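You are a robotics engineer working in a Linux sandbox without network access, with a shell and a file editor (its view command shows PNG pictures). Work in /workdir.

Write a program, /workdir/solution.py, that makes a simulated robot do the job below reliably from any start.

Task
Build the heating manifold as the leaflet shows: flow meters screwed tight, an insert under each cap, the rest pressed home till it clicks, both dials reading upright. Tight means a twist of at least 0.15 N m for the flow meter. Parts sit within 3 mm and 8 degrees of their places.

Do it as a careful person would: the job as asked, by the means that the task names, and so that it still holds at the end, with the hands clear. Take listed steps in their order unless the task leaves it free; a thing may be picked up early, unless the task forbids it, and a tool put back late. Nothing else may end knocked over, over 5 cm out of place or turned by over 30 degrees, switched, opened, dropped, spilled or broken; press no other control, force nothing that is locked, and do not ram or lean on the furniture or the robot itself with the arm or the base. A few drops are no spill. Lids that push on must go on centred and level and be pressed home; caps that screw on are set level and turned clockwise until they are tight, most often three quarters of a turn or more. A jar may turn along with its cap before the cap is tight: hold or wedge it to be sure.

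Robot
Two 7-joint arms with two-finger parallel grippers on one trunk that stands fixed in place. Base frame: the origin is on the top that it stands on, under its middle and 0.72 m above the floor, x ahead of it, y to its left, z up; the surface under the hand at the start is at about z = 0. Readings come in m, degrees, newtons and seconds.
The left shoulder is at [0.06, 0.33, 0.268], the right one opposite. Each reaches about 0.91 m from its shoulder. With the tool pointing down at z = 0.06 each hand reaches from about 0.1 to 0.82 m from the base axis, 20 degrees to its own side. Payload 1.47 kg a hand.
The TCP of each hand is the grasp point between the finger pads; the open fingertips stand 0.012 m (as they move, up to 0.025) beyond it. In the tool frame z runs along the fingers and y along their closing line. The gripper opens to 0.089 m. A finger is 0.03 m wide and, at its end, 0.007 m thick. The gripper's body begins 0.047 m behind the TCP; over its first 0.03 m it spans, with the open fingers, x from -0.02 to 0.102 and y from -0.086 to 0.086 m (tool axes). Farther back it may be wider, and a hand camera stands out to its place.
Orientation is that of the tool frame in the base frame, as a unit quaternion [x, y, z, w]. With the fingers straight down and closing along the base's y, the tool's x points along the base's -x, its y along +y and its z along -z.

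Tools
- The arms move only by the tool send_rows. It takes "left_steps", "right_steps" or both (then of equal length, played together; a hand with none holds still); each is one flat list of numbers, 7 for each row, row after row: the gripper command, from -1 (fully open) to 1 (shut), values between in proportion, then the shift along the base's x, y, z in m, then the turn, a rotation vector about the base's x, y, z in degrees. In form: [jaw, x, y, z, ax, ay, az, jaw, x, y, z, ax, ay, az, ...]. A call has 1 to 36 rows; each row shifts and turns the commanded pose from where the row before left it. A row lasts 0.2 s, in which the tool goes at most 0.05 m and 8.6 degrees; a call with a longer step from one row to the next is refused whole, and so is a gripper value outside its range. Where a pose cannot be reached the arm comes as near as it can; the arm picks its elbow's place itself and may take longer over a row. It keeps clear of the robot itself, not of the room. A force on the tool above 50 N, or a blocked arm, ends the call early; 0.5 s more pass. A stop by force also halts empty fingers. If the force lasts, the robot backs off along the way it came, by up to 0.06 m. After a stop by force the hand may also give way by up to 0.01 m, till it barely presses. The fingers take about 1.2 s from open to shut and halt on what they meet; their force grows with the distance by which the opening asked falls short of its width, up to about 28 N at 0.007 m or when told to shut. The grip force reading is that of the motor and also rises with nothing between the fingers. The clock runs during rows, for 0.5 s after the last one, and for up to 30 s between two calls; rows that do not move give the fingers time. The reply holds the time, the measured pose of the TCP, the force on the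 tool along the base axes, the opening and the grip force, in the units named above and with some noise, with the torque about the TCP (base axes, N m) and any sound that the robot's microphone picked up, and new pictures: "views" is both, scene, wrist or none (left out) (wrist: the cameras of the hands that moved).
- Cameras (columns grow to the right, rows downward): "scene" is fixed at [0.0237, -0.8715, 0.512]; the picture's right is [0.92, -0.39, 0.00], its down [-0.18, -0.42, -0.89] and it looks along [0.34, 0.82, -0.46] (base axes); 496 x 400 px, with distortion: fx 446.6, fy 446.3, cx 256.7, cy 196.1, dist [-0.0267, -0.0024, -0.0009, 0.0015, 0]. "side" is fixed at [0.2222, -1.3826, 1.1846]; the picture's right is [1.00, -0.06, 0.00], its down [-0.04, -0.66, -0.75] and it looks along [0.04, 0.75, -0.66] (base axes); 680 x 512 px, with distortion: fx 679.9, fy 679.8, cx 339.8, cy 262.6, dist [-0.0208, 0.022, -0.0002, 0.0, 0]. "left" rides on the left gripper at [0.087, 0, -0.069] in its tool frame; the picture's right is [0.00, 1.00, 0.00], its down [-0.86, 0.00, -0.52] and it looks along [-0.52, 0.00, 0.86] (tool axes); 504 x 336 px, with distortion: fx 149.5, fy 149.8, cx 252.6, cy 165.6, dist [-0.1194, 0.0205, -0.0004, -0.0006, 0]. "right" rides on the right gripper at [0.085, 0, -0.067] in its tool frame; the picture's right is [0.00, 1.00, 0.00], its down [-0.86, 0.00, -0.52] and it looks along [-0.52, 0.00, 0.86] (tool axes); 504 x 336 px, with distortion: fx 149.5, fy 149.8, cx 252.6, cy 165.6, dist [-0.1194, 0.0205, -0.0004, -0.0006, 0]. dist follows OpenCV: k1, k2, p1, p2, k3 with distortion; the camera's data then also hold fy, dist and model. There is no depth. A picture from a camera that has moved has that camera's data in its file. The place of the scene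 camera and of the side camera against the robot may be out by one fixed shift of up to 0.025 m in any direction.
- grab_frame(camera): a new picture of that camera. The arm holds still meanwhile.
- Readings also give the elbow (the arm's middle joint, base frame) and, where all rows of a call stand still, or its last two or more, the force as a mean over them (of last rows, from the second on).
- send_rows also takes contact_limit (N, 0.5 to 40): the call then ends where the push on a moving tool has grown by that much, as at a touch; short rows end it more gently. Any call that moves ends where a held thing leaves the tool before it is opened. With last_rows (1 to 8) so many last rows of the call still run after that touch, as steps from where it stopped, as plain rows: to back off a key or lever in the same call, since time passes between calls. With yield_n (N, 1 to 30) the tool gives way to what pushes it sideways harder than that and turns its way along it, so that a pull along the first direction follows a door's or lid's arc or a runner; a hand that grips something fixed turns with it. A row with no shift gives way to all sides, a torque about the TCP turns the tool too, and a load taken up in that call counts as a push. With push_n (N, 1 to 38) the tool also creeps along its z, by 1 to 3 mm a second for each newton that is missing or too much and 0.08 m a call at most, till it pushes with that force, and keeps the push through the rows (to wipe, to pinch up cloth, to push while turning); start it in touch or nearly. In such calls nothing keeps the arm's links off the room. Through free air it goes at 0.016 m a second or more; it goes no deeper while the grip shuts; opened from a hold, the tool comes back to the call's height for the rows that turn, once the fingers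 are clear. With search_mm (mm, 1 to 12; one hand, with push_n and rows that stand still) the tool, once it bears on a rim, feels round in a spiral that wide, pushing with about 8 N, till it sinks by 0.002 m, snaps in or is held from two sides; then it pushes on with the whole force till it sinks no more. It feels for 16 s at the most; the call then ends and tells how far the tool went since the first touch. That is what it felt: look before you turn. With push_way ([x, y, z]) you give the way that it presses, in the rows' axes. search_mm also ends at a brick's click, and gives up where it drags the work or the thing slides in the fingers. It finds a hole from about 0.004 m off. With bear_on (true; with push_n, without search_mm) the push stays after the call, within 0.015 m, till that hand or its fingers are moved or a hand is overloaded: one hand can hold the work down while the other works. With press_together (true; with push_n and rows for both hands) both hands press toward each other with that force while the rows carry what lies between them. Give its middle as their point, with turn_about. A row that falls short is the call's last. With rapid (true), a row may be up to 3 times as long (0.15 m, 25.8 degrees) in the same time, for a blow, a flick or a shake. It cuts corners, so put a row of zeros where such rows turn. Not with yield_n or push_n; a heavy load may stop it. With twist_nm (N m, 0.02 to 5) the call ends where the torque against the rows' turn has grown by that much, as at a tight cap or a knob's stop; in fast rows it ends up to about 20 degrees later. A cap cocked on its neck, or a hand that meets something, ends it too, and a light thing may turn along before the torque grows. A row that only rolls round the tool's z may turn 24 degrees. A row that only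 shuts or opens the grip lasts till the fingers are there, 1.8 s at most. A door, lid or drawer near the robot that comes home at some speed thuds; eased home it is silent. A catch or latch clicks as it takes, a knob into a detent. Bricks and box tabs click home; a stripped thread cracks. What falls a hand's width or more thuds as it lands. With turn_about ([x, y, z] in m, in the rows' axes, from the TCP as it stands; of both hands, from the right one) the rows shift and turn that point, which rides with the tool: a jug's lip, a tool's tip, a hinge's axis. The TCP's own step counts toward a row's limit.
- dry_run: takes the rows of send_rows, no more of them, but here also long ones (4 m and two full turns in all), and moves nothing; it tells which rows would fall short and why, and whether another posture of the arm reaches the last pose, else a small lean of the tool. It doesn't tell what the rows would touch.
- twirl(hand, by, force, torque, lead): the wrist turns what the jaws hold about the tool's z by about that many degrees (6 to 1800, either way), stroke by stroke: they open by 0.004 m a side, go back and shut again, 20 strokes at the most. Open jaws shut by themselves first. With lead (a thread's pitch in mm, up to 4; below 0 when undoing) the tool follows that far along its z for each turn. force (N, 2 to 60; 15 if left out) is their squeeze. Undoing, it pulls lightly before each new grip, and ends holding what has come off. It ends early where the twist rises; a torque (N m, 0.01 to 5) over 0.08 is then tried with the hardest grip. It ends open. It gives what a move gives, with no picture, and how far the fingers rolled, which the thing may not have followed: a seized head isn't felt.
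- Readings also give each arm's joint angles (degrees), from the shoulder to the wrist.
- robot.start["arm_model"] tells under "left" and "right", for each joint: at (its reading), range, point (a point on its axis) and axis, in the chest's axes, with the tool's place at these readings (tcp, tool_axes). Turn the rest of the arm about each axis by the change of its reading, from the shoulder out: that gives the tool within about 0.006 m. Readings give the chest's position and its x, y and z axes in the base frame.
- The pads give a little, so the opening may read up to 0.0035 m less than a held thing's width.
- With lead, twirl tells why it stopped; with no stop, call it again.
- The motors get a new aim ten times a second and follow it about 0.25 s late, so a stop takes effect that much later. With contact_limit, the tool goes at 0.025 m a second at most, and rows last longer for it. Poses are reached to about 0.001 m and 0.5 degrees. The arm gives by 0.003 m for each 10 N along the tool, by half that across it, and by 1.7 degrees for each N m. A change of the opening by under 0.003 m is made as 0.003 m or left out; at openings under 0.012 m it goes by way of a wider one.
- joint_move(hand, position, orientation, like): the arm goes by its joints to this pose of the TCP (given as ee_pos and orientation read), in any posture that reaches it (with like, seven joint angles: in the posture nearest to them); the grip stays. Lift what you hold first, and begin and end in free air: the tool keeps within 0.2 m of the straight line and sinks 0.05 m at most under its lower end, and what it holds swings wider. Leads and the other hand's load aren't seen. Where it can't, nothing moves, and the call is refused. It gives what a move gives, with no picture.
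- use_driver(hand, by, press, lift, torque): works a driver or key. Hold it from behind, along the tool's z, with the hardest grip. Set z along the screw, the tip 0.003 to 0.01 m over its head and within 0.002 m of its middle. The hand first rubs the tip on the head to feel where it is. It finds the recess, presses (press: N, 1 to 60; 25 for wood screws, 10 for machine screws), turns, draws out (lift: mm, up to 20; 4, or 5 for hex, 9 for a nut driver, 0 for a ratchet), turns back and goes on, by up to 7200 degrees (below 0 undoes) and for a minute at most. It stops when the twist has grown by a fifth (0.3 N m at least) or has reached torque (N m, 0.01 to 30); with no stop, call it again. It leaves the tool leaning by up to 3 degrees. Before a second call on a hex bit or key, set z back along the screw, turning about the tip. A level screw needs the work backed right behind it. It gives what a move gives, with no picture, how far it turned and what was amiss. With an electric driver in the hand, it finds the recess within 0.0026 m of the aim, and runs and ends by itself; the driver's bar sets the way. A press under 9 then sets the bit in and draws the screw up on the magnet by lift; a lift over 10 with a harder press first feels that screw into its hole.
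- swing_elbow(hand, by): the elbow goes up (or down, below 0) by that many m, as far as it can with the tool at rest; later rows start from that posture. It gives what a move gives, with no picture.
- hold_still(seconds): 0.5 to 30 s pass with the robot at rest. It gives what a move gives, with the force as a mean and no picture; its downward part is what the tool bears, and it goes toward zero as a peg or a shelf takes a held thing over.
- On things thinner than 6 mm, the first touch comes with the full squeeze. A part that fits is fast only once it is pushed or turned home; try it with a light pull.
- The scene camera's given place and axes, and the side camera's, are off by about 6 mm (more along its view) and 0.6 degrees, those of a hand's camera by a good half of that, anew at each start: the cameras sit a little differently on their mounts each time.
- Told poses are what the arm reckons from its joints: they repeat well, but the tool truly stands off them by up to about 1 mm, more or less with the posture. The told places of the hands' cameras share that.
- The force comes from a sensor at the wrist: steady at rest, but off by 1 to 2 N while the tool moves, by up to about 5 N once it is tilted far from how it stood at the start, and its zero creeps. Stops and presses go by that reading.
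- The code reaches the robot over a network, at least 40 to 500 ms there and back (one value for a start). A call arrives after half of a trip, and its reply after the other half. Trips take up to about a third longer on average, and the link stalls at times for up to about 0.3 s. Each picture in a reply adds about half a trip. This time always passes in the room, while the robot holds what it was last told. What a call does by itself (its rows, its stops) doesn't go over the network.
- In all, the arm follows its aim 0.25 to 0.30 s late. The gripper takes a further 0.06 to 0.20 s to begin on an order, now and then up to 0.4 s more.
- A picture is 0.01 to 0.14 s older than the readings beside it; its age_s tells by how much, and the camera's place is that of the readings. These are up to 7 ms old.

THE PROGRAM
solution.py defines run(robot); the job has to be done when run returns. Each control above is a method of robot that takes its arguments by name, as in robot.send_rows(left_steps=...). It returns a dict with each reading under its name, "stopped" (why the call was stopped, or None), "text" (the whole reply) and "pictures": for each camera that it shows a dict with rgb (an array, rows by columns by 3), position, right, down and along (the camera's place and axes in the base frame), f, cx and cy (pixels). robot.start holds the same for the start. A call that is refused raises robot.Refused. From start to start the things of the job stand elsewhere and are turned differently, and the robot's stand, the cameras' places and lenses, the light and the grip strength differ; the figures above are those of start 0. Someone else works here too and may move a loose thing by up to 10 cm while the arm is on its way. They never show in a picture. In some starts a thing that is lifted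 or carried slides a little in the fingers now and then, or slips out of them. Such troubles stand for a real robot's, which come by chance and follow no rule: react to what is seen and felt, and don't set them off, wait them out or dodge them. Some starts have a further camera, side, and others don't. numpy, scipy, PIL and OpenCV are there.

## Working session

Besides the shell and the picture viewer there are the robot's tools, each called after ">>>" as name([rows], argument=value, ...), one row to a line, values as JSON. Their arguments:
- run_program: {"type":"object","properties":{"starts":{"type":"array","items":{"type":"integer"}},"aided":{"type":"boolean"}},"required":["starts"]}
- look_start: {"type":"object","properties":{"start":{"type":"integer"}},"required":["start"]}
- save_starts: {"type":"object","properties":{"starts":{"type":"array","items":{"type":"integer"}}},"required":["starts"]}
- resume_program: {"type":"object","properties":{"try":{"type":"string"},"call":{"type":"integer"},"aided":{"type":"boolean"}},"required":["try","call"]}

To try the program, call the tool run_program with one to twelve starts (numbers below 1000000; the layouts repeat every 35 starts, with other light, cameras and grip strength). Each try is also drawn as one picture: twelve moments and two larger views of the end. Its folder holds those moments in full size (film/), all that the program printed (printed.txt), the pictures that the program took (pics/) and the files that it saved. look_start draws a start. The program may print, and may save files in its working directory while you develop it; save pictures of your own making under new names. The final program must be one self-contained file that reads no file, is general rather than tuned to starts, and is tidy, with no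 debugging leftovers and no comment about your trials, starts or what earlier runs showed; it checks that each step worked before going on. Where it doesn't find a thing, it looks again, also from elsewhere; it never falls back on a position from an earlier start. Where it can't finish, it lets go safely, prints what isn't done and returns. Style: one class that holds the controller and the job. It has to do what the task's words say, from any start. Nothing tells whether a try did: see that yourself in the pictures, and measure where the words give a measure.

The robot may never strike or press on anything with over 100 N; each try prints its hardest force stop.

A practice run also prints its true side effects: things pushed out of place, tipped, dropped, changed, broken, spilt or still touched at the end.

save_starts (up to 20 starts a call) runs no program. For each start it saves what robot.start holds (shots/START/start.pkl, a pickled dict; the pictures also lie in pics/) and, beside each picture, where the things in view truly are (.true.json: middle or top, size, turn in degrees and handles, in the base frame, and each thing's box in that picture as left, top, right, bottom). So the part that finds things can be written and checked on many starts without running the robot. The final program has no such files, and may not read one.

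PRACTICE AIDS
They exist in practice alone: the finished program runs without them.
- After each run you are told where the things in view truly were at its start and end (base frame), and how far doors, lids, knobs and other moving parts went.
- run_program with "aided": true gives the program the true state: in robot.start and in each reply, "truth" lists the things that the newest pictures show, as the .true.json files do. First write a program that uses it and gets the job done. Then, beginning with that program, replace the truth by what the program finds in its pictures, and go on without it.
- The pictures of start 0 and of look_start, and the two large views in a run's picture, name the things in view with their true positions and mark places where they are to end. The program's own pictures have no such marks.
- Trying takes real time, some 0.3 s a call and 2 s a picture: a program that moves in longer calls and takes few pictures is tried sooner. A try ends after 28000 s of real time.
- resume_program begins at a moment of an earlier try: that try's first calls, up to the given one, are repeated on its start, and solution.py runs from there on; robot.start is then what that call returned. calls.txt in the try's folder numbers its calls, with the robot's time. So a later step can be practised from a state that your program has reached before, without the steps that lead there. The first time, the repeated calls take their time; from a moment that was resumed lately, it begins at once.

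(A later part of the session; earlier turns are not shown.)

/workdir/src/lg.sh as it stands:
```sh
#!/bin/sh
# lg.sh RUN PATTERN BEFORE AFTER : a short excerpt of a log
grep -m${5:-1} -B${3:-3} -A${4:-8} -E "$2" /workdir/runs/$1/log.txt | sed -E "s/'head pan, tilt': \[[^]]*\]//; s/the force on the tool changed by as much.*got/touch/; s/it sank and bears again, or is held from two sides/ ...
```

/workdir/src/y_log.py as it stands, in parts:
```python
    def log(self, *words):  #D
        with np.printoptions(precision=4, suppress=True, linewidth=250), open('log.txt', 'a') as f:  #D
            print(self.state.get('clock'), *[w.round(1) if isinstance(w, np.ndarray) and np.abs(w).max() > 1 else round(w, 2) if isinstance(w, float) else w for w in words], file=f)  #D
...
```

>>> run_program(starts=[48,49,57,60,63,67,42,36,37,39,40,41], aided=true)

```text
start 48: the program ran to its end; ended at 1106 s after 400 calls; force stops 0; side effects: none; picture: runs/016_start48/film.png
truly, at the start (base frame, m): valve insert middle [0.19, 0.67, 0.024], turned -124.0 degrees; valve insert middle [0.159, 0.624, 0.024], turned -124.0 degrees; valve insert middle [0.129, 0.578, 0.024], turned -124.0 degrees; valve insert middle [0.098, 0.532, 0.024], turned -124.0 degrees; flow meter middle [0.24, 0.636, 0.044], turned -124.0 degrees; blue valve cap middle [0.168, 0.135, 0.015], turned -94.0 degrees; flow meter middle [0.209, 0.59, 0.044], turned -124.0 degrees; blue valve cap middle [0.304, 0.148, 0.015], turned -89.0 degrees; flow meter middle [0.179, 0.545, 0.044], turned -124.0 degrees; blue valve cap middle [0.384, -0.022, 0.015], turned -89.0 degrees; flow meter middle [0.148, 0.499, 0.044], turned -124.0 degrees; blue valve cap middle [0.176, 0.069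, 0.015], turned -53.0 degrees; air vent middle [0.297, -0.051, 0.043], turned -74.0 degrees; red thermometer middle [0.237, -0.069, 0.023], turned -74.0 degrees; red handle middle [0.366, 0.093, 0.01], turned -105.0 degrees; air vent middle [0.317, -0.121, 0.043], turned -74.0 degrees
truly, at the end (base frame, m): valve insert middle [0.258, 0.225, 0.083], turned 147.0 degrees; valve insert middle [0.258, 0.335, 0.083], turned 161.0 degrees; valve insert middle [0.258, 0.28, 0.083], turned 161.0 degrees; valve insert middle [0.258, 0.39, 0.083], turned 177.0 degrees; flow meter middle [0.388, 0.225, 0.097], turned 147.0 degrees; blue valve cap middle [0.258, 0.335, 0.09], turned -93.0 degrees; flow meter middle [0.388, 0.28, 0.097], turned 179.0 degrees; blue valve cap middle [0.258, 0.39, 0.09], turned -179.0 degrees; flow meter middle [0.388, 0.335, 0.097], turned 164.0 degrees; blue valve cap middle [0.258, 0.225, 0.09], turned -74.0 degrees; flow meter middle [0.388, 0.39, 0.097], turned 29.0 degrees; blue valve cap middle [0.258, 0.28, 0.09], turned -50.0 degrees; air vent middle [0.388, 0.162, 0.094], turned -60.0 degrees; red thermometer middle [0.388, 0.452, 0.082], turned -90.0 degrees; red handle middle [0.388, 0.515, 0.081], turned -90.0 degrees; air vent middle [0.258, 0.162, 0.094], turned -30.0 degrees

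start 49: the program ran to its end; ended at 1084 s after 398 calls; force stops 0; side effects: none; picture: runs/016_start49/film.png
truly, at the start (base frame, m): valve insert middle [0.227, 0.737, 0.024], turned -69.0 degrees; valve insert middle [0.247, 0.685, 0.024], turned -69.0 degrees; valve insert middle [0.267, 0.634, 0.024], turned -69.0 degrees; valve insert middle [0.288, 0.583, 0.024], turned -69.0 degrees; flow meter middle [0.283, 0.758, 0.044], turned -69.0 degrees; blue valve cap middle [0.128, 0.091, 0.015], turned -102.0 degrees; flow meter middle [0.303, 0.707, 0.044], turned -69.0 degrees; blue valve cap middle [0.224, 0.124, 0.015], turned -95.0 degrees; flow meter middle [0.323, 0.656, 0.044], turned -69.0 degrees; blue valve cap middle [0.333, 0.008, 0.015], turned -59.0 degrees; flow meter middle [0.343, 0.605, 0.044], turned -69.0 degrees; blue valve cap middle [0.343, 0.115, 0.015], turned -59.0 degrees; air vent middle [0.218, -0.054, 0.043], turned -60.0 degrees; red thermometer middle [0.164, -0.085, 0.023], turned -60.0 degrees; red handle middle [0.494, 0.159, 0.01], turned -112.0 degrees; air vent middle [0.254, -0.116, 0.043], turned -60.0 degrees
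truly, at the end (base frame, m): valve insert middle [0.258, 0.39, 0.083], turned -98.0 degrees; valve insert middle [0.258, 0.335, 0.083], turned -113.0 degrees; valve insert middle [0.258, 0.28, 0.083], turned -126.0 degrees; flow meter middle [0.388, 0.39, 0.097], turned -139.0 degrees; blue valve cap middle [0.258, 0.335, 0.09], turned -101.0 degrees; flow meter middle [0.388, 0.335, 0.097], turned -110.0 degrees; blue valve cap middle [0.258, 0.39, 0.09], turned -80.0 degrees; flow meter middle [0.388, 0.28, 0.097], turned -141.0 degrees; blue valve cap middle [0.258, 0.28, 0.09], turned -29.0 degrees; flow meter middle [0.388, 0.225, 0.097], turned -128.0 degrees; blue valve cap middle [0.258, 0.225, 0.09], turned -59.0 degrees; air vent middle [0.388, 0.162, 0.094], turned -75.0 degrees; red thermometer middle [0.388, 0.452, 0.082], turned -91.0 degrees; red handle middle [0.388, 0.515, 0.081], turned -89.0 degrees; air vent middle [0.258, 0.162, 0.094], turned -44.0 degrees; blue thermometer middle [0.258, 0.452, 0.082], turned -90.0 degrees

start 57: the program ran to its end; ended at 1558 s after 754 calls; force stops 0; side effects: none; picture: runs/016_start57/film.png
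truly, at the start (base frame, m): valve insert middle [0.203, 0.443, 0.024], turned -73.0 degrees; valve insert middle [0.22, 0.39, 0.024], turned -73.0 degrees; valve insert middle [0.236, 0.338, 0.024], turned -73.0 degrees; valve insert middle [0.252, 0.285, 0.024], turned -73.0 degrees; flow meter middle [0.26, 0.461, 0.044], turned -73.0 degrees; blue valve cap middle [0.145, -0.277, 0.015], turned -84.0 degrees; flow meter middle [0.277, 0.408, 0.044], turned -73.0 degrees; blue valve cap middle [0.203, -0.276, 0.015], turned -94.0 degrees; flow meter middle [0.293, 0.356, 0.044], turned -73.0 degrees; blue valve cap middle [0.207, -0.341, 0.015], turned -60.0 degrees; flow meter middle [0.31, 0.303, 0.044], turned -73.0 degrees; blue valve cap middle [0.315, -0.301, 0.015], turned -62.0 degrees; air vent middle [0.244, -0.426, 0.043], turned -103.0 degrees; red thermometer middle [0.184, -0.411, 0.023], turned -103.0 degrees; red handle middle [0.436, -0.219, 0.01], turned -109.0 degrees; air vent middle [0.228, -0.496, 0.043], turned -103.0 degrees
truly, at the end (base frame, m): valve insert middle [0.374, 0.437, 0.018], turned -108.0 degrees; valve insert middle [0.258, -0.015, 0.083], turned -103.0 degrees; valve insert middle [0.258, -0.07, 0.083], turned -87.0 degrees; valve insert middle [0.258, -0.125, 0.083], turned -131.0 degrees; flow meter middle [0.388, -0.07, 0.097], turned -175.0 degrees; blue valve cap middle [0.145, -0.277, 0.015], turned -84.0 degrees; flow meter middle [0.388, 0.04, 0.097], turned -81.0 degrees; blue valve cap middle [0.258, -0.07, 0.09], turned -41.0 degrees; flow meter middle [0.388, -0.015, 0.097], turned -71.0 degrees; blue valve cap middle [0.258, -0.015, 0.09], turned -44.0 degrees; flow meter middle [0.388, -0.125,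 0.097], turned -130.0 degrees; blue valve cap middle [0.258, -0.125, 0.09], turned -16.0 degrees; air vent middle [0.258, -0.188, 0.094], turned -45.0 degrees; red thermometer middle [0.388, 0.102, 0.082], turned -89.0 degrees; red handle middle [0.388, 0.165, 0.081], turned -90.0 degrees; air vent middle [0.388, -0.188, 0.094], turned -27.0 degrees
Not done: valve insert on the near bar, port 4
Not done: cap on the near bar, port 4
Not done: thermometer on the near bar

start 60: the program ran to its end; ended at 1077 s after 422 calls; force stops 0; side effects: none; picture: runs/016_start60/film.png
truly, at the start (base frame, m): valve insert middle [0.154, 0.653, 0.024], turned -93.0 degrees; valve insert middle [0.151, 0.598, 0.024], turned -93.0 degrees; valve insert middle [0.148, 0.543, 0.024], turned -93.0 degrees; valve insert middle [0.146, 0.488, 0.024], turned -93.0 degrees; flow meter middle [0.214, 0.65, 0.044], turned -93.0 degrees; blue valve cap middle [0.138, -0.047, 0.015], turned -121.0 degrees; flow meter middle [0.211, 0.595, 0.044], turned -93.0 degrees; blue valve cap middle [0.18, 0.047, 0.015], turned -112.0 degrees; flow meter middle [0.208, 0.54, 0.044], turned -93.0 degrees; blue valve cap middle [0.419, -0.014, 0.015], turned -54.0 degrees; flow meter middle [0.206, 0.485, 0.044], turned -93.0 degrees; blue valve cap middle [0.278, -0.051, 0.015], turned -104.0 degrees; air vent middle [0.374, -0.21, 0.043], turned -120.0 degrees; red thermometer middle [0.32, -0.179, 0.023], turned -120.0 degrees; red handle middle [0.461, 0.085, 0.01], turned -96.0 degrees; air vent middle [0.337, -0.273, 0.043], turned -120.0 degrees
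truly, at the end (base frame, m): valve insert middle [0.258, 0.29, 0.083], turned -151.0 degrees; flow meter middle [0.388, 0.125, 0.097], turned 178.0 degrees; blue valve cap middle [0.258, 0.235, 0.09], turned -61.0 degrees; flow meter middle [0.388, 0.18, 0.097], turned -168.0 degrees; blue valve cap middle [0.258, 0.18, 0.09], turned -51.0 degrees; flow meter middle [0.388, 0.235, 0.097], turned -168.0 degrees; blue valve cap middle [0.258, 0.29, 0.09], turned -9.0 degrees; flow meter middle [0.388, 0.29, 0.097], turned 43.0 degrees; blue valve cap middle [0.258, 0.125, 0.09], turned -89.0 degrees; air vent middle [0.388, 0.062, 0.094], turned -90.0 degrees; red thermometer middle [0.388, 0.352, 0.082], turned -90.0 degrees; red handle middle [0.388, 0.415, 0.081], turned -90.0 degrees; air vent middle [0.258, 0.062, 0.094], turned -60.0 degrees; blue thermometer middle [0.258, 0.352, 0.082], turned -89.0 degrees; blue handle middle [0.258, 0.415, 0.081], turned -90.0 degrees

start 63: the program ran to its end; ended at 1329 s after 485 calls; force stops 0; side effects: none; picture: runs/016_start63/film.png
truly, at the start (base frame, m): valve insert middle [0.22, 0.59, 0.024], turned -126.0 degrees; valve insert middle [0.187, 0.545, 0.024], turned -126.0 degrees; valve insert middle [0.155, 0.501, 0.024], turned -126.0 degrees; valve insert middle [0.122, 0.457, 0.024], turned -126.0 degrees; flow meter middle [0.268, 0.554, 0.044], turned -126.0 degrees; blue valve cap middle [0.17, -0.135, 0.015], turned -92.0 degrees; flow meter middle [0.236, 0.51, 0.044], turned -126.0 degrees; blue valve cap middle [0.114, 0.011, 0.015], turned -80.0 degrees; flow meter middle [0.203, 0.466, 0.044], turned -126.0 degrees; blue valve cap middle [0.338, -0.191,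 0.015], turned -117.0 degrees; flow meter middle [0.17, 0.421, 0.044], turned -126.0 degrees; blue valve cap middle [0.264, -0.103, 0.015], turned -63.0 degrees; air vent middle [0.413, -0.275, 0.043], turned -75.0 degrees; red thermometer middle [0.354, -0.291, 0.023], turned -75.0 degrees; red handle middle [0.441, -0.067, 0.01], turned -109.0 degrees; air vent middle [0.432, -0.344, 0.043], turned -75.0 degrees
truly, at the end (base frame, m): valve insert middle [0.258, 0.025, 0.083], turned 113.0 degrees; valve insert middle [0.258, 0.08, 0.083], turned 114.0 degrees; valve insert middle [0.258, 0.135, 0.083], turned 128.0 degrees; valve insert middle [0.258, 0.19, 0.083], turned -97.0 degrees; flow meter middle [0.388, 0.025, 0.097], turned 144.0 degrees; blue valve cap middle [0.258, 0.025, 0.09], turned -3.0 degrees; flow meter middle [0.388, 0.08, 0.097], turned 131.0 degrees; blue valve cap middle [0.258, 0.19, 0.09], turned -110.0 degrees; flow meter middle [0.388, 0.19, 0.097], turned 102.0 degrees; blue valve cap middle [0.258, 0.135, 0.09], turned -102.0 degrees; flow meter middle [0.388, 0.135, 0.097], turned -5.0 degrees; blue valve cap middle [0.258, 0.08, 0.09], turned -49.0 degrees; air vent middle [0.388, -0.038, 0.094], turned -59.0 degrees; red thermometer middle [0.388, 0.252, 0.082], turned -90.0 degrees; red handle middle [0.388, 0.315, 0.081], turned -90.0 degrees; air vent middle [0.258, -0.038, 0.094], turned -15.0 degrees

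start 67: the program ran to its end; ended at 1338 s after 616 calls; force stops 0; side effects: none; picture: runs/016_start67/film.png
truly, at the start (base frame, m): valve insert middle [0.192, 0.641, 0.024], turned -88.0 degrees; valve insert middle [0.194, 0.586, 0.024], turned -88.0 degrees; valve insert middle [0.196, 0.531, 0.024], turned -88.0 degrees; valve insert middle [0.198, 0.476, 0.024], turned -88.0 degrees; flow meter middle [0.252, 0.644, 0.044], turned -88.0 degrees; blue valve cap middle [0.191, -0.107, 0.015], turned -113.0 degrees; flow meter middle [0.254, 0.589, 0.044], turned -88.0 degrees; blue valve cap middle [0.177, -0.009, 0.015], turned -113.0 degrees; flow meter middle [0.256, 0.534, 0.044], turned -88.0 degrees; blue valve cap middle [0.356, -0.071, 0.015], turned -84.0 degrees; flow meter middle [0.258, 0.479, 0.044], turned -88.0 degrees; blue valve cap middle [0.265, 0.001, 0.015], turned -111.0 degrees; air vent middle [0.393, -0.179, 0.043], turned -109.0 degrees; red thermometer middle [0.334, -0.159, 0.023], turned -109.0 degrees; red handle middle [0.349, 0.022, 0.01], turned -73.0 degrees; air vent middle [0.369, -0.247, 0.043], turned -109.0 degrees
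truly, at the end (base frame, m): valve insert middle [0.258, 0.125, 0.083], turned 168.0 degrees; valve insert middle [0.258, 0.18, 0.083], turned -177.0 degrees; flow meter middle [0.388, 0.125, 0.097], turned -177.0 degrees; blue valve cap middle [0.258, 0.235, 0.09], turned -68.0 degrees; flow meter middle [0.388, 0.18, 0.097], turned -145.0 degrees; blue valve cap middle [0.258, 0.18, 0.09], turned -83.0 degrees; flow meter middle [0.388, 0.235, 0.097], turned -169.0 degrees; blue valve cap middle [0.258, 0.29, 0.09], turned -54.0 degrees; flow meter middle [0.388, 0.29, 0.097], turned -115.0 degrees; blue valve cap middle [0.258, 0.125, 0.09], turned -96.0 degrees; air vent middle [0.448, 0.885, 0.013], turned -88.0 degrees; red thermometer middle [0.388, 0.352, 0.082], turned -91.0 degrees; red handle middle [0.388, 0.415, 0.081], turned -90.0 degrees; air vent middle [0.388, 0.062, 0.094], turned -19.0 degrees; blue thermometer middle [0.258, 0.352, 0.082], turned -90.0 degrees; blue handle middle [0.258, 0.415, 0.081], turned -90.0 degrees
Not done: air vent on the near bar

start 42: the program ran to its end; ended at 1175 s after 404 calls; force stops 0; side effects: none; picture: runs/016_start42/film.png
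truly, at the start (base frame, m): valve insert middle [0.231, 0.356, 0.024], turned -61.0 degrees; valve insert middle [0.258, 0.308, 0.024], turned -61.0 degrees; valve insert middle [0.284, 0.26, 0.024], turned -61.0 degrees; valve insert middle [0.311, 0.212, 0.024], turned -61.0 degrees; flow meter middle [0.284, 0.385, 0.044], turned -61.0 degrees; blue valve cap middle [0.167, -0.353, 0.015], turned -93.0 degrees; flow meter middle [0.31, 0.337, 0.044], turned -61.0 degrees; blue valve cap middle [0.172, -0.277, 0.015], turned -50.0 degrees; flow meter middle [0.337, 0.289, 0.044], turned -61.0 degrees; blue valve cap middle [0.244, -0.258, 0.015], turned -94.0 degrees; flow meter middle [0.364, 0.241, 0.044], turned -61.0 degrees; blue valve cap middle [0.3, -0.293, 0.015], turned -98.0 degrees; air vent middle [0.334, -0.451, 0.043], turned -101.0 degrees; red thermometer middle [0.273, -0.439, 0.023], turned -101.0 degrees; red handle middle [0.371, -0.242, 0.01], turned -83.0 degrees; air vent middle [0.321, -0.521, 0.043], turned -101.0 degrees
truly, at the end (base frame, m): valve insert middle [0.258, 0.04, 0.083], turned -119.0 degrees; valve insert middle [0.258, -0.015, 0.083], turned -118.0 degrees; valve insert middle [0.258, -0.07, 0.083], turned -103.0 degrees; valve insert middle [0.258, -0.125, 0.083], turned -106.0 degrees; flow meter middle [0.388, 0.04, 0.097], turned -120.0 degrees; blue valve cap middle [0.258, -0.07, 0.09], turned -153.0 degrees; flow meter middle [0.388, -0.015, 0.097], turned -104.0 degrees; blue valve cap middle [0.258, 0.04, 0.09], turned 11.0 degrees; flow meter middle [0.388, -0.07, 0.097], turned -120.0 degrees; blue valve cap middle [0.258, -0.015, 0.09], turned -143.0 degrees; flow meter middle [0.388, -0.125, 0.097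], turned -103.0 degrees; blue valve cap middle [0.258, -0.125, 0.09], turned -98.0 degrees; air vent middle [0.388, -0.188, 0.094], turned -71.0 degrees; red thermometer middle [0.388, 0.102, 0.082], turned -90.0 degrees; red handle middle [0.388, 0.165, 0.081], turned -90.0 degrees; air vent middle [0.258, -0.188, 0.094], turned -56.0 degrees

start 36: the program ran to its end; ended at 1084 s after 419 calls; force stops 0; side effects: none; picture: runs/016_start36/film.png
truly, at the start (base frame, m): valve insert middle [0.417, 0.353, 0.024], turned -123.0 degrees; valve insert middle [0.387, 0.307, 0.024], turned -123.0 degrees; valve insert middle [0.358, 0.261, 0.024], turned -123.0 degrees; valve insert middle [0.328, 0.214, 0.024], turned -123.0 degrees; flow meter middle [0.467, 0.321, 0.044], turned -123.0 degrees; blue valve cap middle [0.229, -0.377, 0.015], turned -62.0 degrees; flow meter middle [0.438, 0.275, 0.044], turned -123.0 degrees; blue valve cap middle [0.179, -0.212, 0.015], turned -110.0 degrees; flow meter middle [0.408, 0.228, 0.044], turned -123.0 degrees; blue valve cap middle [0.293, -0.375, 0.015], turned -87.0 degrees; flow meter middle [0.379, 0.182, 0.044], turned -123.0 degrees; blue valve cap middle [0.324, -0.26, 0.015], turned -86.0 degrees; air vent middle [0.381, -0.492, 0.043], turned -122.0 degrees; red thermometer middle [0.328, -0.459, 0.023], turned -122.0 degrees; red handle middle [0.36, -0.346, 0.01], turned -82.0 degrees; air vent middle [0.342, -0.553, 0.043], turned -122.0 degrees
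truly, at the end (base frame, m): valve insert middle [0.258, -0.175, 0.083], turned 162.0 degrees; valve insert middle [0.258, -0.01, 0.083], turned 177.0 degrees; valve insert middle [0.258, -0.065, 0.083], turned -163.0 degrees; valve insert middle [0.258, -0.12, 0.083], turned -153.0 degrees; flow meter middle [0.388, -0.12, 0.097], turned 179.0 degrees; blue valve cap middle [0.258, -0.12, 0.09], turned -47.0 degrees; flow meter middle [0.388, -0.01, 0.097], turned -165.0 degrees; blue valve cap middle [0.258, -0.01, 0.09], turned 133.0 degrees; flow meter middle [0.388, -0.065, 0.097], turned -152.0 degrees; blue valve cap middle [0.258, -0.065, 0.09], turned -73.0 degrees; flow meter middle [0.388, -0.175, 0.097], turned -151.0 degrees; blue valve cap middle [0.258, -0.175, 0.09], turned -88.0 degrees; air vent middle [0.388, -0.238, 0.094], turned -78.0 degrees; red thermometer middle [0.388, 0.052, 0.082], turned -91.0 degrees; red handle middle [0.388, 0.115, 0.081], turned -90.0 degrees; air vent middle [0.258, -0.238, 0.094], turned -33.0 degrees

start 37: the program ran to its end; ended at 1358 s after 618 calls; force stops 0; side effects: none; picture: runs/016_start37/film.png
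truly, at the start (base frame, m): valve insert middle [0.373, 0.396, 0.024], turned -117.0 degrees; valve insert middle [0.347, 0.347, 0.024], turned -117.0 degrees; valve insert middle [0.322, 0.298, 0.024], turned -117.0 degrees; valve insert middle [0.297, 0.249, 0.024], turned -117.0 degrees; flow meter middle [0.426, 0.369, 0.044], turned -117.0 degrees; blue valve cap middle [0.129, -0.251, 0.015], turned -105.0 degrees; flow meter middle [0.401, 0.32, 0.044], turned -117.0 degrees; blue valve cap middle [0.199, -0.294, 0.015], turned -86.0 degrees; flow meter middle [0.376, 0.271, 0.044], turned -117.0 degrees; blue valve cap middle [0.18, -0.391, 0.015], turned -59.0 degrees; flow meter middle [0.35, 0.222, 0.044], turned -117.0 degrees; blue valve cap middle [0.31, -0.315, 0.015], turned -97.0 degrees; air vent middle [0.206, -0.481, 0.043], turned -94.0 degrees; red thermometer middle [0.144, -0.476, 0.023], turned -94.0 degrees; red handle middle [0.356, -0.306, 0.01], turned -84.0 degrees; air vent middle [0.201, -0.553, 0.043], turned -94.0 degrees
truly, at the end (base frame, m): valve insert middle [0.258, -0.175, 0.083], turned 169.0 degrees; valve insert middle [0.258, -0.12, 0.083], turned 165.0 degrees; valve insert middle [0.258, -0.065, 0.083], turned -177.0 degrees; valve insert middle [0.258, -0.01, 0.083], turned -162.0 degrees; flow meter middle [0.388, -0.12, 0.097], turned 157.0 degrees; blue valve cap middle [0.258, -0.01, 0.09], turned -105.0 degrees; flow meter middle [0.388, -0.065, 0.097], turned -161.0 degrees; blue valve cap middle [0.258, -0.12, 0.09], turned -26.0 degrees; flow meter middle [0.388, -0.01, 0.097], turned -145.0 degrees; blue valve cap middle [0.258, -0.065, 0.09], turned -149.0 degrees; flow meter middle [0.388, -0.175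, 0.097], turned -161.0 degrees; blue valve cap middle [0.258, -0.175, 0.09], turned -98.0 degrees; air vent middle [0.388, -0.238, 0.094], turned -49.0 degrees; red thermometer middle [0.388, 0.052, 0.082], turned -90.0 degrees; red handle middle [0.388, 0.115, 0.081], turned -89.0 degrees; air vent middle [0.295, -0.507, 0.015], turned -83.0 degrees
Not done: air vent on the near bar

start 39: the program ran to its end; ended at 948 s after 386 calls; force stops 0; side effects: none; picture: runs/016_start39/film.png
truly, at the start (base frame, m): valve insert middle [0.292, 0.713, 0.024], turned -55.0 degrees; valve insert middle [0.323, 0.668, 0.024], turned -55.0 degrees; valve insert middle [0.354, 0.623, 0.024], turned -55.0 degrees; valve insert middle [0.385, 0.577, 0.024], turned -55.0 degrees; flow meter middle [0.341, 0.747, 0.044], turned -55.0 degrees; blue valve cap middle [0.111, 0.12, 0.015], turned -72.0 degrees; flow meter middle [0.372, 0.702, 0.044], turned -55.0 degrees; blue valve cap middle [0.167, 0.199, 0.015], turned -114.0 degrees; flow meter middle [0.404, 0.657, 0.044], turned -55.0 degrees; blue valve cap middle [0.212, -0.004, 0.015], turned -114.0 degrees; flow meter middle [0.435, 0.611, 0.044], turned -55.0 degrees; blue valve cap middle [0.197, 0.093, 0.015], turned -112.0 degrees; air vent middle [0.259, -0.107, 0.043], turned -115.0 degrees; red thermometer middle [0.203, -0.08, 0.023], turned -115.0 degrees; red handle middle [0.343, 0.117, 0.01], turned -100.0 degrees; air vent middle [0.228, -0.172, 0.043], turned -115.0 degrees
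truly, at the end (base frame, m): valve insert middle [0.258, 0.335, 0.083], turned -116.0 degrees; valve insert middle [0.258, 0.28, 0.083], turned -116.0 degrees; valve insert middle [0.258, 0.225, 0.083], turned -161.0 degrees; valve insert middle [0.258, 0.39, 0.083], turned -116.0 degrees; flow meter middle [0.388, 0.39, 0.097], turned -85.0 degrees; blue valve cap middle [0.258, 0.335, 0.09], turned 47.0 degrees; flow meter middle [0.388, 0.335, 0.097], turned -97.0 degrees; blue valve cap middle [0.258, 0.39, 0.09], turned -8.0 degrees; flow meter middle [0.388, 0.225, 0.097], turned -112.0 degrees; blue valve cap middle [0.258, 0.225, 0.09], turned -84.0 degrees; flow meter middle [0.388, 0.28, 0.097], turned -100.0 degrees; blue valve cap middle [0.258, 0.28, 0.09], turned -111.0 degrees; air vent middle [0.388, 0.162, 0.094], turned -70.0 degrees; red thermometer middle [0.388, 0.452, 0.082], turned -91.0 degrees; red handle middle [0.388, 0.515, 0.081], turned -90.0 degrees; air vent middle [0.258, 0.162, 0.094], turned -72.0 degrees

start 40: the program ran to its end; ended at 1031 s after 400 calls; force stops 0; side effects: none; picture: runs/016_start40/film.png
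truly, at the start (base frame, m): valve insert middle [0.283, 0.5, 0.024], turned -104.0 degrees; valve insert middle [0.27, 0.446, 0.024], turned -104.0 degrees; valve insert middle [0.256, 0.393, 0.024], turned -104.0 degrees; valve insert middle [0.243, 0.34, 0.024], turned -104.0 degrees; flow meter middle [0.341, 0.485, 0.044], turned -104.0 degrees; blue valve cap middle [0.137, -0.212, 0.015], turned -57.0 degrees; flow meter middle [0.328, 0.432, 0.044], turned -104.0 degrees; blue valve cap middle [0.1, -0.128, 0.015], turned -122.0 degrees; flow meter middle [0.315, 0.379, 0.044], turned -104.0 degrees; blue valve cap middle [0.211, -0.238, 0.015], turned -72.0 degrees; flow meter middle [0.301, 0.325, 0.044], turned -104.0 degrees; blue valve cap middle [0.338, -0.266, 0.015], turned -115.0 degrees; air vent middle [0.274, -0.383, 0.043], turned -68.0 degrees; red thermometer middle [0.216, -0.407, 0.023], turned -68.0 degrees; red handle middle [0.357, -0.191, 0.01], turned -108.0 degrees; air vent middle [0.301, -0.45, 0.043], turned -68.0 degrees
truly, at the end (base frame, m): valve insert middle [0.258, -0.075, 0.083], turned 151.0 degrees; valve insert middle [0.258, -0.02, 0.083], turned 167.0 degrees; valve insert middle [0.258, 0.035, 0.083], turned -179.0 degrees; valve insert middle [0.258, 0.09, 0.083], turned -147.0 degrees; flow meter middle [0.388, -0.075, 0.097], turned 167.0 degrees; blue valve cap middle [0.258, 0.09, 0.09], turned -56.0 degrees; flow meter middle [0.388, -0.02, 0.097], turned -178.0 degrees; blue valve cap middle [0.258, 0.035, 0.09], turned 163.0 degrees; flow meter middle [0.388, 0.035, 0.097], turned -120.0 degrees; blue valve cap middle [0.258, -0.075, 0.09], turned -72.0 degrees; flow meter middle [0.388, 0.09, 0.097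], turned -144.0 degrees; blue valve cap middle [0.258, -0.02, 0.09], turned -115.0 degrees; air vent middle [0.258, -0.138, 0.094], turned -9.0 degrees; red thermometer middle [0.388, 0.152, 0.082], turned -90.0 degrees; red handle middle [0.388, 0.215, 0.081], turned -90.0 degrees; air vent middle [0.388, -0.138, 0.094], turned -7.0 degrees

start 41: the program ran to its end; ended at 1129 s after 454 calls; force stops 0; side effects: none; picture: runs/016_start41/film.png
truly, at the start (base frame, m): valve insert middle [0.316, 0.335, 0.024], turned -56.0 degrees; valve insert middle [0.347, 0.289, 0.024], turned -56.0 degrees; valve insert middle [0.377, 0.243, 0.024], turned -56.0 degrees; valve insert middle [0.408, 0.198, 0.024], turned -56.0 degrees; flow meter middle [0.367, 0.368, 0.044], turned -56.0 degrees; blue valve cap middle [0.161, -0.364, 0.015], turned -65.0 degrees; flow meter middle [0.397, 0.322, 0.044], turned -56.0 degrees; blue valve cap middle [0.155, -0.223, 0.015], turned -98.0 degrees; flow meter middle [0.427, 0.276, 0.044], turned -56.0 degrees; blue valve cap middle [0.226, -0.354, 0.015], turned -121.0 degrees; flow meter middle [0.458, 0.231, 0.044], turned -56.0 degrees; blue valve cap middle [0.216, -0.268, 0.015], turned -87.0 degrees; air vent middle [0.384, -0.47, 0.043], turned -107.0 degrees; red thermometer middle [0.324, -0.452, 0.023], turned -107.0 degrees; red handle middle [0.459, -0.282, 0.01], turned -75.0 degrees; air vent middle [0.363, -0.539, 0.043], turned -107.0 degrees
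truly, at the end (base frame, m): valve insert middle [0.258, -0.01, 0.083], turned -117.0 degrees; valve insert middle [0.258, -0.065, 0.083], turned -117.0 degrees; valve insert middle [0.258, -0.12, 0.083], turned -131.0 degrees; valve insert middle [0.258, -0.175, 0.083], turned -116.0 degrees; flow meter middle [0.388, -0.01, 0.097], turned -99.0 degrees; blue valve cap middle [0.258, -0.065, 0.09], turned -5.0 degrees; flow meter middle [0.388, -0.065, 0.097], turned -100.0 degrees; blue valve cap middle [0.258, -0.12, 0.09], turned -144.0 degrees; flow meter middle [0.388, -0.12, 0.097], turned -98.0 degrees; blue valve cap middle [0.258, -0.175, 0.09], turned -106.0 degrees; flow meter middle [0.388, -0.175, 0.097], turned -101.0 degrees; blue valve cap middle [0.258, -0.01, 0.09], turned 109.0 degrees; air vent middle [0.258, -0.238, 0.094], turned -62.0 degrees; red thermometer middle [0.388, 0.052, 0.082], turned -90.0 degrees; red handle middle [0.388, 0.115, 0.081], turned -90.0 degrees; air vent middle [0.388, -0.238, 0.094], turned -62.0 degrees
```

```bash
cd /workdir/runs; cat > ../src/sm.sh <<'EOF'
# short summary of troubles in runs
for d in "$@"; do echo "== $d"; grep -E "MISSED|NOT |LOST|ASIDE|NO WAY|REFUSED|PULLED|PUT DOWN|left the tool|leaves|passed its limit|blocked|LYING" $d/log.txt | sed -E "s/'head pan, tilt': \[[^]]*\]//; s/ +/ /g" | cut -c1-${W:-110} | head -${N:-8}; done
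EOF
W=130 sh ../src/sm.sh 016_*; grep -h "^[0-9.]* pressed" 016_*/log.txt | grep True | sed -E 's/.*\[(.*)\].*/\1/' | awk '{print int($3/6+0.5)*6}' | sort -n | uniq -c | tr '\n' ';'
```

```text
== 016_start36
785.5 REFUSED [-67. -46.4 29.3 70.2 150.3 -64.8 161. ] [-38.8 -54.1 41.1 111. -1.6 -59. 74.5]
798.1 REFUSED [ -27.1 -41.8 44.9 126.9 -148.9 -41.4 15. ] [ -6.6 -33.5 36.4 156.3 -156.2 -54.2 10.5]
798.1 REFUSED [ -27.1 -41.8 44.9 126.9 -148.9 -41.4 15. ] [ -6.6 -39.6 31.3 148.3 -159.1 -68.3 10.5]
810.2 REFUSED [ -11.4 -19.1 45.3 160.1 -156.9 -35.8 13.3] [ -8. -30.5 37.5 156.5 -156.8 -50.9 10.5]
810.2 REFUSED [ -11.4 -19.1 45.3 160.1 -156.9 -35.8 13.3] [ -10.6 -38.9 33.6 149.3 -157.9 -66.1 7.5]
819.9 REFUSED [ 32.2 -25.4 0.5 60.9 -156.3 60.3 14.1] [ 58.4 -25. 0. 60. -0.2 60. -1.5]
== 016_start37
818.1 joint_move r [ 0.2038 -0.5542 0.1048] [-56 -30 -2 167 -1 43 3] 71.0 F [0.8, 0.3, -0.6] w 0.0 {'stopped': 'stopped (right han
818.1 LOST air vent
== 016_start39
== 016_start40
747.5 MISSED
== 016_start41
687.8 MISSED
689.8 REFUSED [75.7 36.6 -0.6 89.2 0.5 54. 90. ] [77.2 64.3 -0. 40.9 14. 78.7 73.5]
694.9 REFUSED [75.2 32.2 -0.2 85.7 0.7 61.8 89.7] [77.2 64.3 -0. 40.9 14. 78.7 73.5]
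696.4 REFUSED [74.9 29.5 0. 78.2 0.5 72. 89.8] [77.2 64.3 -0. 40.9 14. 78.7 73.5]
696.4 NO WAY left [74.9 29.5 0. 78.2 0.5 72. 89.8] [77.2 64.3 -0. 40.9 14. 78.7 73.5]
696.4 REFUSED [74.9 29.5 0. 78.2 0.5 72. 89.8] [71.1 58.5 -0. 54.4 33.2 72.1 75. ]
703.8 REFUSED [71.1 55.8 -1.1 49.6 33.1 79.1 78.4] [71.1 58.5 -0. 54.4 33.2 72.1 75. ]
705.2 REFUSED [70. 57.3 -0.2 36. 31.6 89.3 84.5] [71.1 58.5 -0. 54.4 33.2 72.1 75. ]
== 016_start42
736.2 MISSED
== 016_start48
433.7 REFUSED [ -1.6 -53.5 -46.6 154.3 152. -15.1 -39.8] [-10.3 -19.1 -0. 151.8 0.2 47.3 -55.5]
435.4 REFUSED [ 0.1 -51.8 -49.1 155.5 151.2 -11.8 -39. ] [-10.3 -19.1 -0. 151.8 0.2 47.3 -55.5]
441.5 REFUSED [-46.9 -25.2 -1.1 60.4 153.8 59.9 -45.4] [-10.3 -25. 0. 60. 0.2 60. -55.5]
== 016_start49
== 016_start57
35.6 ASIDE red inf 51.83
49.7 MISSED
442.4 joint_move l [0.2887 0.4082 0.103 ] [ 14 -43 -38 169 -32 52 3] 25.0 F [-0.7, -0.7, -1.2] w 0.0 {'stopped': 'stopped (left ha
442.4 LOST flow meter
692.3 NOT SEATED [ 1.8 -6.4 6.8]
705.1 NOT SEATED [ 5.1 -2.3 7.8]
706.5 PUT DOWN valve insert
720.8 NOT SEATED [1.8 0.6 5.6]
== 016_start60
36.0 ASIDE red inf 78.17
47.1 ASIDE red inf None
47.1 ASIDE red inf None
419.1 REFUSED [ 28.1 -22.1 -62.3 151.4 151.1 -42.7 -55.3] [ 17.9 -35.4 -27.8 149.1 77.3 19.8 -58.6]
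419.1 REFUSED [ 28.1 -22.1 -62.3 151.4 151.1 -42.7 -55.3] [ 17.6 -35.9 -31.2 151.9 75.2 17.4 -68.9]
798.0 ASIDE red inf 75.14
== 016_start63
43.3 ASIDE red inf 46.82
58.8 MISSED
386.8 REFUSED [-18.2 -25.1 -1.7 60.2 152.3 59.2 84.9] [ 30.8 -25. 0. 60. -1. 60. 76.5]
527.9 REFUSED [ 26.9 -53.4 -56.1 154.1 149.2 -13.4 -93. ] [-29.9 -25. 0. 115. 151. 85. -95.6]
530.9 REFUSED [ 21.7 -37.2 -41. 141.4 155. -70.4 -93.9] [ 21. -32.4 -21.5 147.4 78.6 18.9 -83.5]
530.9 REFUSED [ 21.7 -37.2 -41. 141.4 155. -70.4 -93.9] [ 25. -33.7 -28.6 150.7 75.7 16.8 -96.6]
533.6 REFUSED [ 23.2 -32.7 -47.7 149.5 151.6 -57.3 -93.1] [ 25. -53.7 -28.6 150.7 75.7 36.8 -96.6]
537.0 REFUSED [ 29.1 -34.1 -53.4 139.3 145.5 -70.6 -50.2] [ 20.8 -51.2 -18.7 119.5 72.4 0.6 -121.4]
== 016_start67
33.9 ASIDE red 255.29 45.05
60.8 MISSED
819.8 joint_move r [0.3894 0.0599 0.1465] [ 50 13 0 115 -1 52 6] 0.0 F [-0.6, -0.3, 1.5] w 0.0 {'stopped': 'stopped (right hand): 
819.8 LOST air vent
     23 0;     20 12;     35 18;     35 24;      3 30;
```

```bash
cd /workdir/runs; for s in 57 67 37; do ../src/lg.sh 016_start$s LOST 5 3 2 230; echo; done
```

```text
438.0 truth low flow meter err [1.9 1.4 0. ] yaw -90.0 -73.0 tilt 0
439.7 send_rows l [0.2854 0.4094 0.0562] [ 13 -32 -43 173 -36 38 4] F [0.4, -1.4, 0.3] w 0.0269 
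441.3 send_rows l [0.285 0.4093 0.0985] [ 12 -43 -38 170 -33 51 4] F [0.2, -0.2, -0.5] w 0.0262 
441.3 place flow meter [0.3891 0.0417 0.065 ] 2 [ 42. 2. -0. 130. 0. 48.3 -48. ]
442.4 joint_move l [0.2887 0.4082 0.103 ] [ 14 -43 -38 169 -32 52 3] 25.0 F [-0.7, -0.7, -1.2] w 0.0 {'stopped': 'stopped (left hand): the held thing left the tool', 'stopped (left hand)': 'the held thing left the tool'}
442.4 LOST flow meter
442.4 view left
442.4 TRUTH [('flow meter', [0.388, -0.07, 0.097], 0), ('flow meter', [0.276, 0.409, 0.044], 0), ('flow meter', [0.388, -0.015, 0.097], 0), ('flow meter', [0.388, -0.125, 0.097], 0)]
444.3 joint_move l [0.3267 0.416 0.1996] [-18 -38 0 154 0 63 12] 0.0 F [-0.3, -0.2, -0.5] w 0.0 
--
1026.6 send_rows r [ 0.1721 -0.4838 0.0552] [-51 -24 -2 171 -4 48 -5] F [-1.3, -0.9, 0.6] w 0.0392 
1028.2 send_rows r [ 0.1722 -0.4836 0.0968] [-50 -33 -2 168 -3 60 -5] F [-1.2, -1.2, 0.0] w 0.0392 
1028.2 place thermometer [0.259 0.104 0.065] 7 [ 59. 6.3 0. 123.4 19.5 51.3 79.5]
1030.3 joint_move r [ 0.2634 -0.282 0.2844] [ 4 -48 -1 146 8 91 37] 1.0 F [-1.0, -0.9, -0.3] w 0.0392 
1031.5 joint_move r [ 0.2848 -0.256 0.2809] [ 9 -43 0 143 9 87 41] 50.0 F [-0.5, -2.4, 0.8] w 0.0143 {'stopped': 'stopped (right hand): the held thing left the tool', 'heard': 'thud', 'stopped (right hand)': 'the held thing left t
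1031.5 LOST thermometer
1031.5 view right
1031.5 TRUTH [('red thermometer', [0.388, 0.102, 0.082], 0)]
1033.1 joint_move r [ 0.3239 -0.2345 0.2 ] [ 19 -37 0 154 0 63 19] 1.0 F [-1.2, -1.1, 0.4] w 0.0 

814.3 truth low air vent err [-0.2 0.4 -0.5] yaw -90.0 -109.0 tilt 0
816.0 send_rows r [ 0.3944 -0.1782 0.0633] [ 24 -1 0 150 -1 31 10] F [-0.5, -0.5, 1.4] w 0.0284 
817.8 send_rows r [ 0.3944 -0.1785 0.1053] [ 24 -8 0 148 0 40 10] F [-0.4, -0.1, 0.3] w 0.0284 
817.8 place air vent [0.3881 0.0625 0.0655] 2 [ 50.4 13.4 0. 114.5 -1.1 52.1 6. ]
819.8 joint_move r [0.3894 0.0599 0.1465] [ 50 13 0 115 -1 52 6] 0.0 F [-0.6, -0.3, 1.5] w 0.0 {'stopped': 'stopped (right hand): the held thing left the tool', 'stopped (right hand)': 'the held thing left the tool'}
819.8 LOST air vent
819.8 view right
819.8 TRUTH [('air vent', [0.473, 0.202, 0.015], 90), ('air vent', [0.369, -0.247, 0.043], 0)]
821.3 joint_move r [0.3798 0.0428 0.2006] [ 48 6 1 115 0 60 -10] 1.0 F [-0.6, 0.0, 1.1] w 0.0 

813.9 truth low air vent err [ 2.3 -1.8 -0.5] yaw -90.0 -94.0 tilt 0
815.6 send_rows r [ 0.2038 -0.5544 0.0633] [-56 -21 -2 169 -1 32 3] F [1.0, 0.5, -0.3] w 0.0284 
817.2 send_rows r [ 0.2038 -0.5543 0.1051] [-56 -30 -2 167 -1 43 3] F [0.6, 0.1, -0.9] w 0.0289 
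817.2 place air vent [ 0.3887 -0.237 0.0655] 2 [ 15.6 -18.1 0. 150. 0.8 48.1 0. ]
818.1 joint_move r [ 0.2038 -0.5542 0.1048] [-56 -30 -2 167 -1 43 3] 71.0 F [0.8, 0.3, -0.6] w 0.0 {'stopped': 'stopped (right hand): the held thing left the tool', 'stopped (right hand)': 'the held thing left the tool'}
818.1 LOST air vent
818.1 view right
818.1 TRUTH [('air vent', [0.206, -0.48, 0.043], 0), ('air vent', [0.295, -0.507, 0.015], 90)]
819.6 joint_move r [ 0.2119 -0.565 0.1998] [-56 -38 -1 154 -1 63 4] 1.0 F [0.5, 0.2, -0.4] w 0.0 
```

```bash
cd /workdir/runs; awk '$1>=655 && $1<=790' 016_start57/log.txt | grep -v "joint_move\| view " | sed -E "s/'head pan, tilt': \[[^]]*\]//; s/the force on the tool changed by as much.*got/touch/; s/it sank and bears again, or is held from two sides/sank/; s/np.float64//g; s/array//g; s/ +/ /g; s/\] \[[-0-9 ]*\] F/] F/" | cut -c1-125 | head -70
```

```text
656.3 send_rows r [ 0.2577 -0.0167 0.1129] F [-0.7, -0.1, 0.8] w 0.022 {'stopped': "touch"}
657.8 send_rows r [ 0.2577 -0.0167 0.1128] F [-1.6, -1.7, 5.0] w 0.022 
657.8 pressed [-1.1 -1.1 5.5] False
659.2 send_rows r [ 0.2577 -0.0169 0.1129] F [-0.7, 2.6, 0.2] w 0.022 
659.2 seated [ 0.9 1.2 -0.7]
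660.4 send_rows r [ 0.2575 -0.0175 0.1123] F [-0.6, -0.9, 0.6] w 0.0304 
661.7 send_rows r [ 0.2568 -0.0182 0.1673] F [-0.9, -0.6, -0.2] w 0.0304 
661.7 fitted None
661.7 truth fitted valve insert err [1.1 1.5 0. ] yaw -120.0 -103.0 tilt 0
661.7 JOB valve insert None
661.7 plan left valve insert [0.2019 0.4462 0.006 ] (0.022, -135, -15, 0) 123 [-40.6 -35.9 -0. 167.6 1.9 63.3 3. ]
667.5 send_rows l [0.2459 0.3302 0.6284] F [0.3, 0.1, -0.7] w 0.0336 
670.5 truth hover valve insert err [-0. 3. -0.5] yaw -90.0 -72.0 tilt 0
674.9 send_rows l [0.2049 0.4501 0.0546] F [-0.1, 0.1, -0.8] w 0.0336 
674.9 low [ 0.8963 0.4133 -0.2402] 0.8 51 -0.0
674.9 truth low valve insert err [ 0.9 3.4 -0.5] yaw -90.0 -72.0 tilt 0
676.5 send_rows l [0.2047 0.45 0.0547] F [0.3, 0.0, -0.2] w 0.022 
678.2 send_rows l [0.2044 0.4502 0.0967] F [0.1, -0.1, -1.2] w 0.022 
678.2 place valve insert [0.2591 0.0415 0.0655] 8 [ 56.1 -4.5 -0. 133.6 -1.5 65.8 -3. ]
681.0 truth held valve insert err [ 1.7 -3.1 -0.3] yaw -195.0 -178.0 tilt 1
681.0 hold 0 [-1. 0.8 0. ] 0.43 28
682.9 send_rows l [0.2621 0.0388 0.1365] F [0.1, 0.0, -1.0] w 0.022 
683.7 send_rows l [0.2605 0.0376 0.1375] F [0.3, -0.3, -1.4] w 0.022 
685.4 send_rows l [0.2607 0.0376 0.1316] F [0.0, -0.2, -0.4] w 0.022 {'stopped': "touch"}
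692.3 send_rows10s l [0.2628 0.0318 0.121 ] F [0.1, 0.4, -0.2] w 0.0217 {'stopped': 'sank', ' since the first touch': [0.0016
692.3 NOT SEATED [ 1.8 -6.4 6.8]
692.3 truth stuck valve insert err [ 1.9 -4.2 -0.2] yaw -194.9 -179.0 tilt 7
693.7 send_rows l [0.263 0.0315 0.1517] F [0.2, -0.2, -1.6] w 0.0217 
693.7 place valve insert [0.2591 0.0415 0.0655] 24 [ 49.8 -6.9 -0. 136.6 11. 63.1 28.5]
695.3 truth held valve insert err [ 4.5 -1.4 0.3] yaw -150.1 -134.0 tilt 6
695.3 hold 0 [-2. 1.2 0. ] 0.57 28
697.0 send_rows l [0.2626 0.0399 0.1366] F [0.0, -0.1, -1.2] w 0.0217 
698.6 send_rows l [0.2623 0.0409 0.1315] F [0.2, -0.2, -0.6] w 0.0217 {'stopped': "touch"}
705.1 send_rows10s l [0.2678 0.0382 0.122 ] F [-0.2, -0.1, -0.3] w 0.0217 {'stopped': 'sank', ' since the first touch': [0.00
705.1 NOT SEATED [ 5.1 -2.3 7.8]
705.1 truth stuck valve insert err [ 4.1 -1.3 -0.2] yaw -149.7 -134.0 tilt 8
706.5 send_rows l [0.2675 0.0384 0.1515] F [0.1, -0.1, -1.6] w 0.0217 
706.5 PUT DOWN valve insert
706.5 place valve insert [0.2019 0.4474 0.006 ] 44 [-40.8 -33.1 -0. 169.2 1.7 58.8 3. ]
709.4 truth held valve insert err [ 3. 2.9 -0.4] yaw -90.1 -75.0 tilt 7
709.4 hold 0 [-1.9 0.9 0. ] 0.5 28
711.0 send_rows l [0.2045 0.45 0.0773] F [-0.2, 0.1, -1.2] w 0.0217 
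712.7 send_rows l [0.205 0.45 0.0716] F [0.0, 0.1, -0.4] w 0.0217 {'stopped': "touch"}
720.8 send_rows10s l [0.2064 0.4507 0.0603] F [-0.5, 0.2, 0.4] w 0.0217 {'stopped': 'sank', ' since the first touch': [0.0007
720.8 NOT SEATED [1.8 0.6 5.6]
720.8 truth stuck valve insert err [ 3.6 3.7 -0.9] yaw -89.7 -74.0 tilt 15
722.2 send_rows l [0.2062 0.4504 0.0928] F [0.2, -0.1, -1.5] w 0.0217 
722.2 place valve insert [0.3836 0.4392 0. ] 3 [-18.2 1.2 -0. 139.7 -0.4 54.1 -3. ]
724.6 truth held valve insert err [ 4.9 1.7 -0.8] yaw -120.0 -104.0 tilt 14
724.6 hold 0 [-2.3 1.6 0. ] 0.48 29
726.8 send_rows l [0.389 0.4396 0.0719] F [0.2, 0.1, -1.3] w 0.0217 
727.7 send_rows l [0.3874 0.4408 0.0718] F [-0.1, 0.0, -1.1] w 0.0217 
730.9 send_rows l [0.3874 0.4408 0.0488] F [-0.3, -0.4, 1.7] w 0.0217 
730.9 seated [0.1733 0.6142 0.1001]
732.1 send_rows l [0.3873 0.4407 0.0473] F [0.1, 0.1, -0.9] w 0.0308 
733.4 send_rows l [0.3877 0.4403 0.1023] F [0.1, 0.0, -1.0] w 0.0308 
733.4 fitted None
733.4 truth fitted valve insert err [ 9.6 2.2 -0.5] yaw -120.0 -108.0 tilt 0
733.4 plan left valve insert [0.3836 0.4392 0. ] (0.022, -165, 0, 0) 88 [-18.7 -11.8 -0. 153.3 -0.9 38.6 -3. ]
736.9 send_rows l [0.3877 0.4404 0.1021] F [0.1, 0.1, -0.8] w 0.0336 
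738.1 gone valve insert None [0.3836 0.4392 0. ]
738.1 truth hover valve insert err [ 9.6 2.2 -0.5] yaw -120.0 -108.0 tilt 0
788.5 JOB cap blue
788.5 plan right cap [ 0.317 -0.2991 0. ] (0.035, -165, 0, 0) 36 [ 6.7 -28.2 0. 169.4 -0.9 38.9 -7.5]
```

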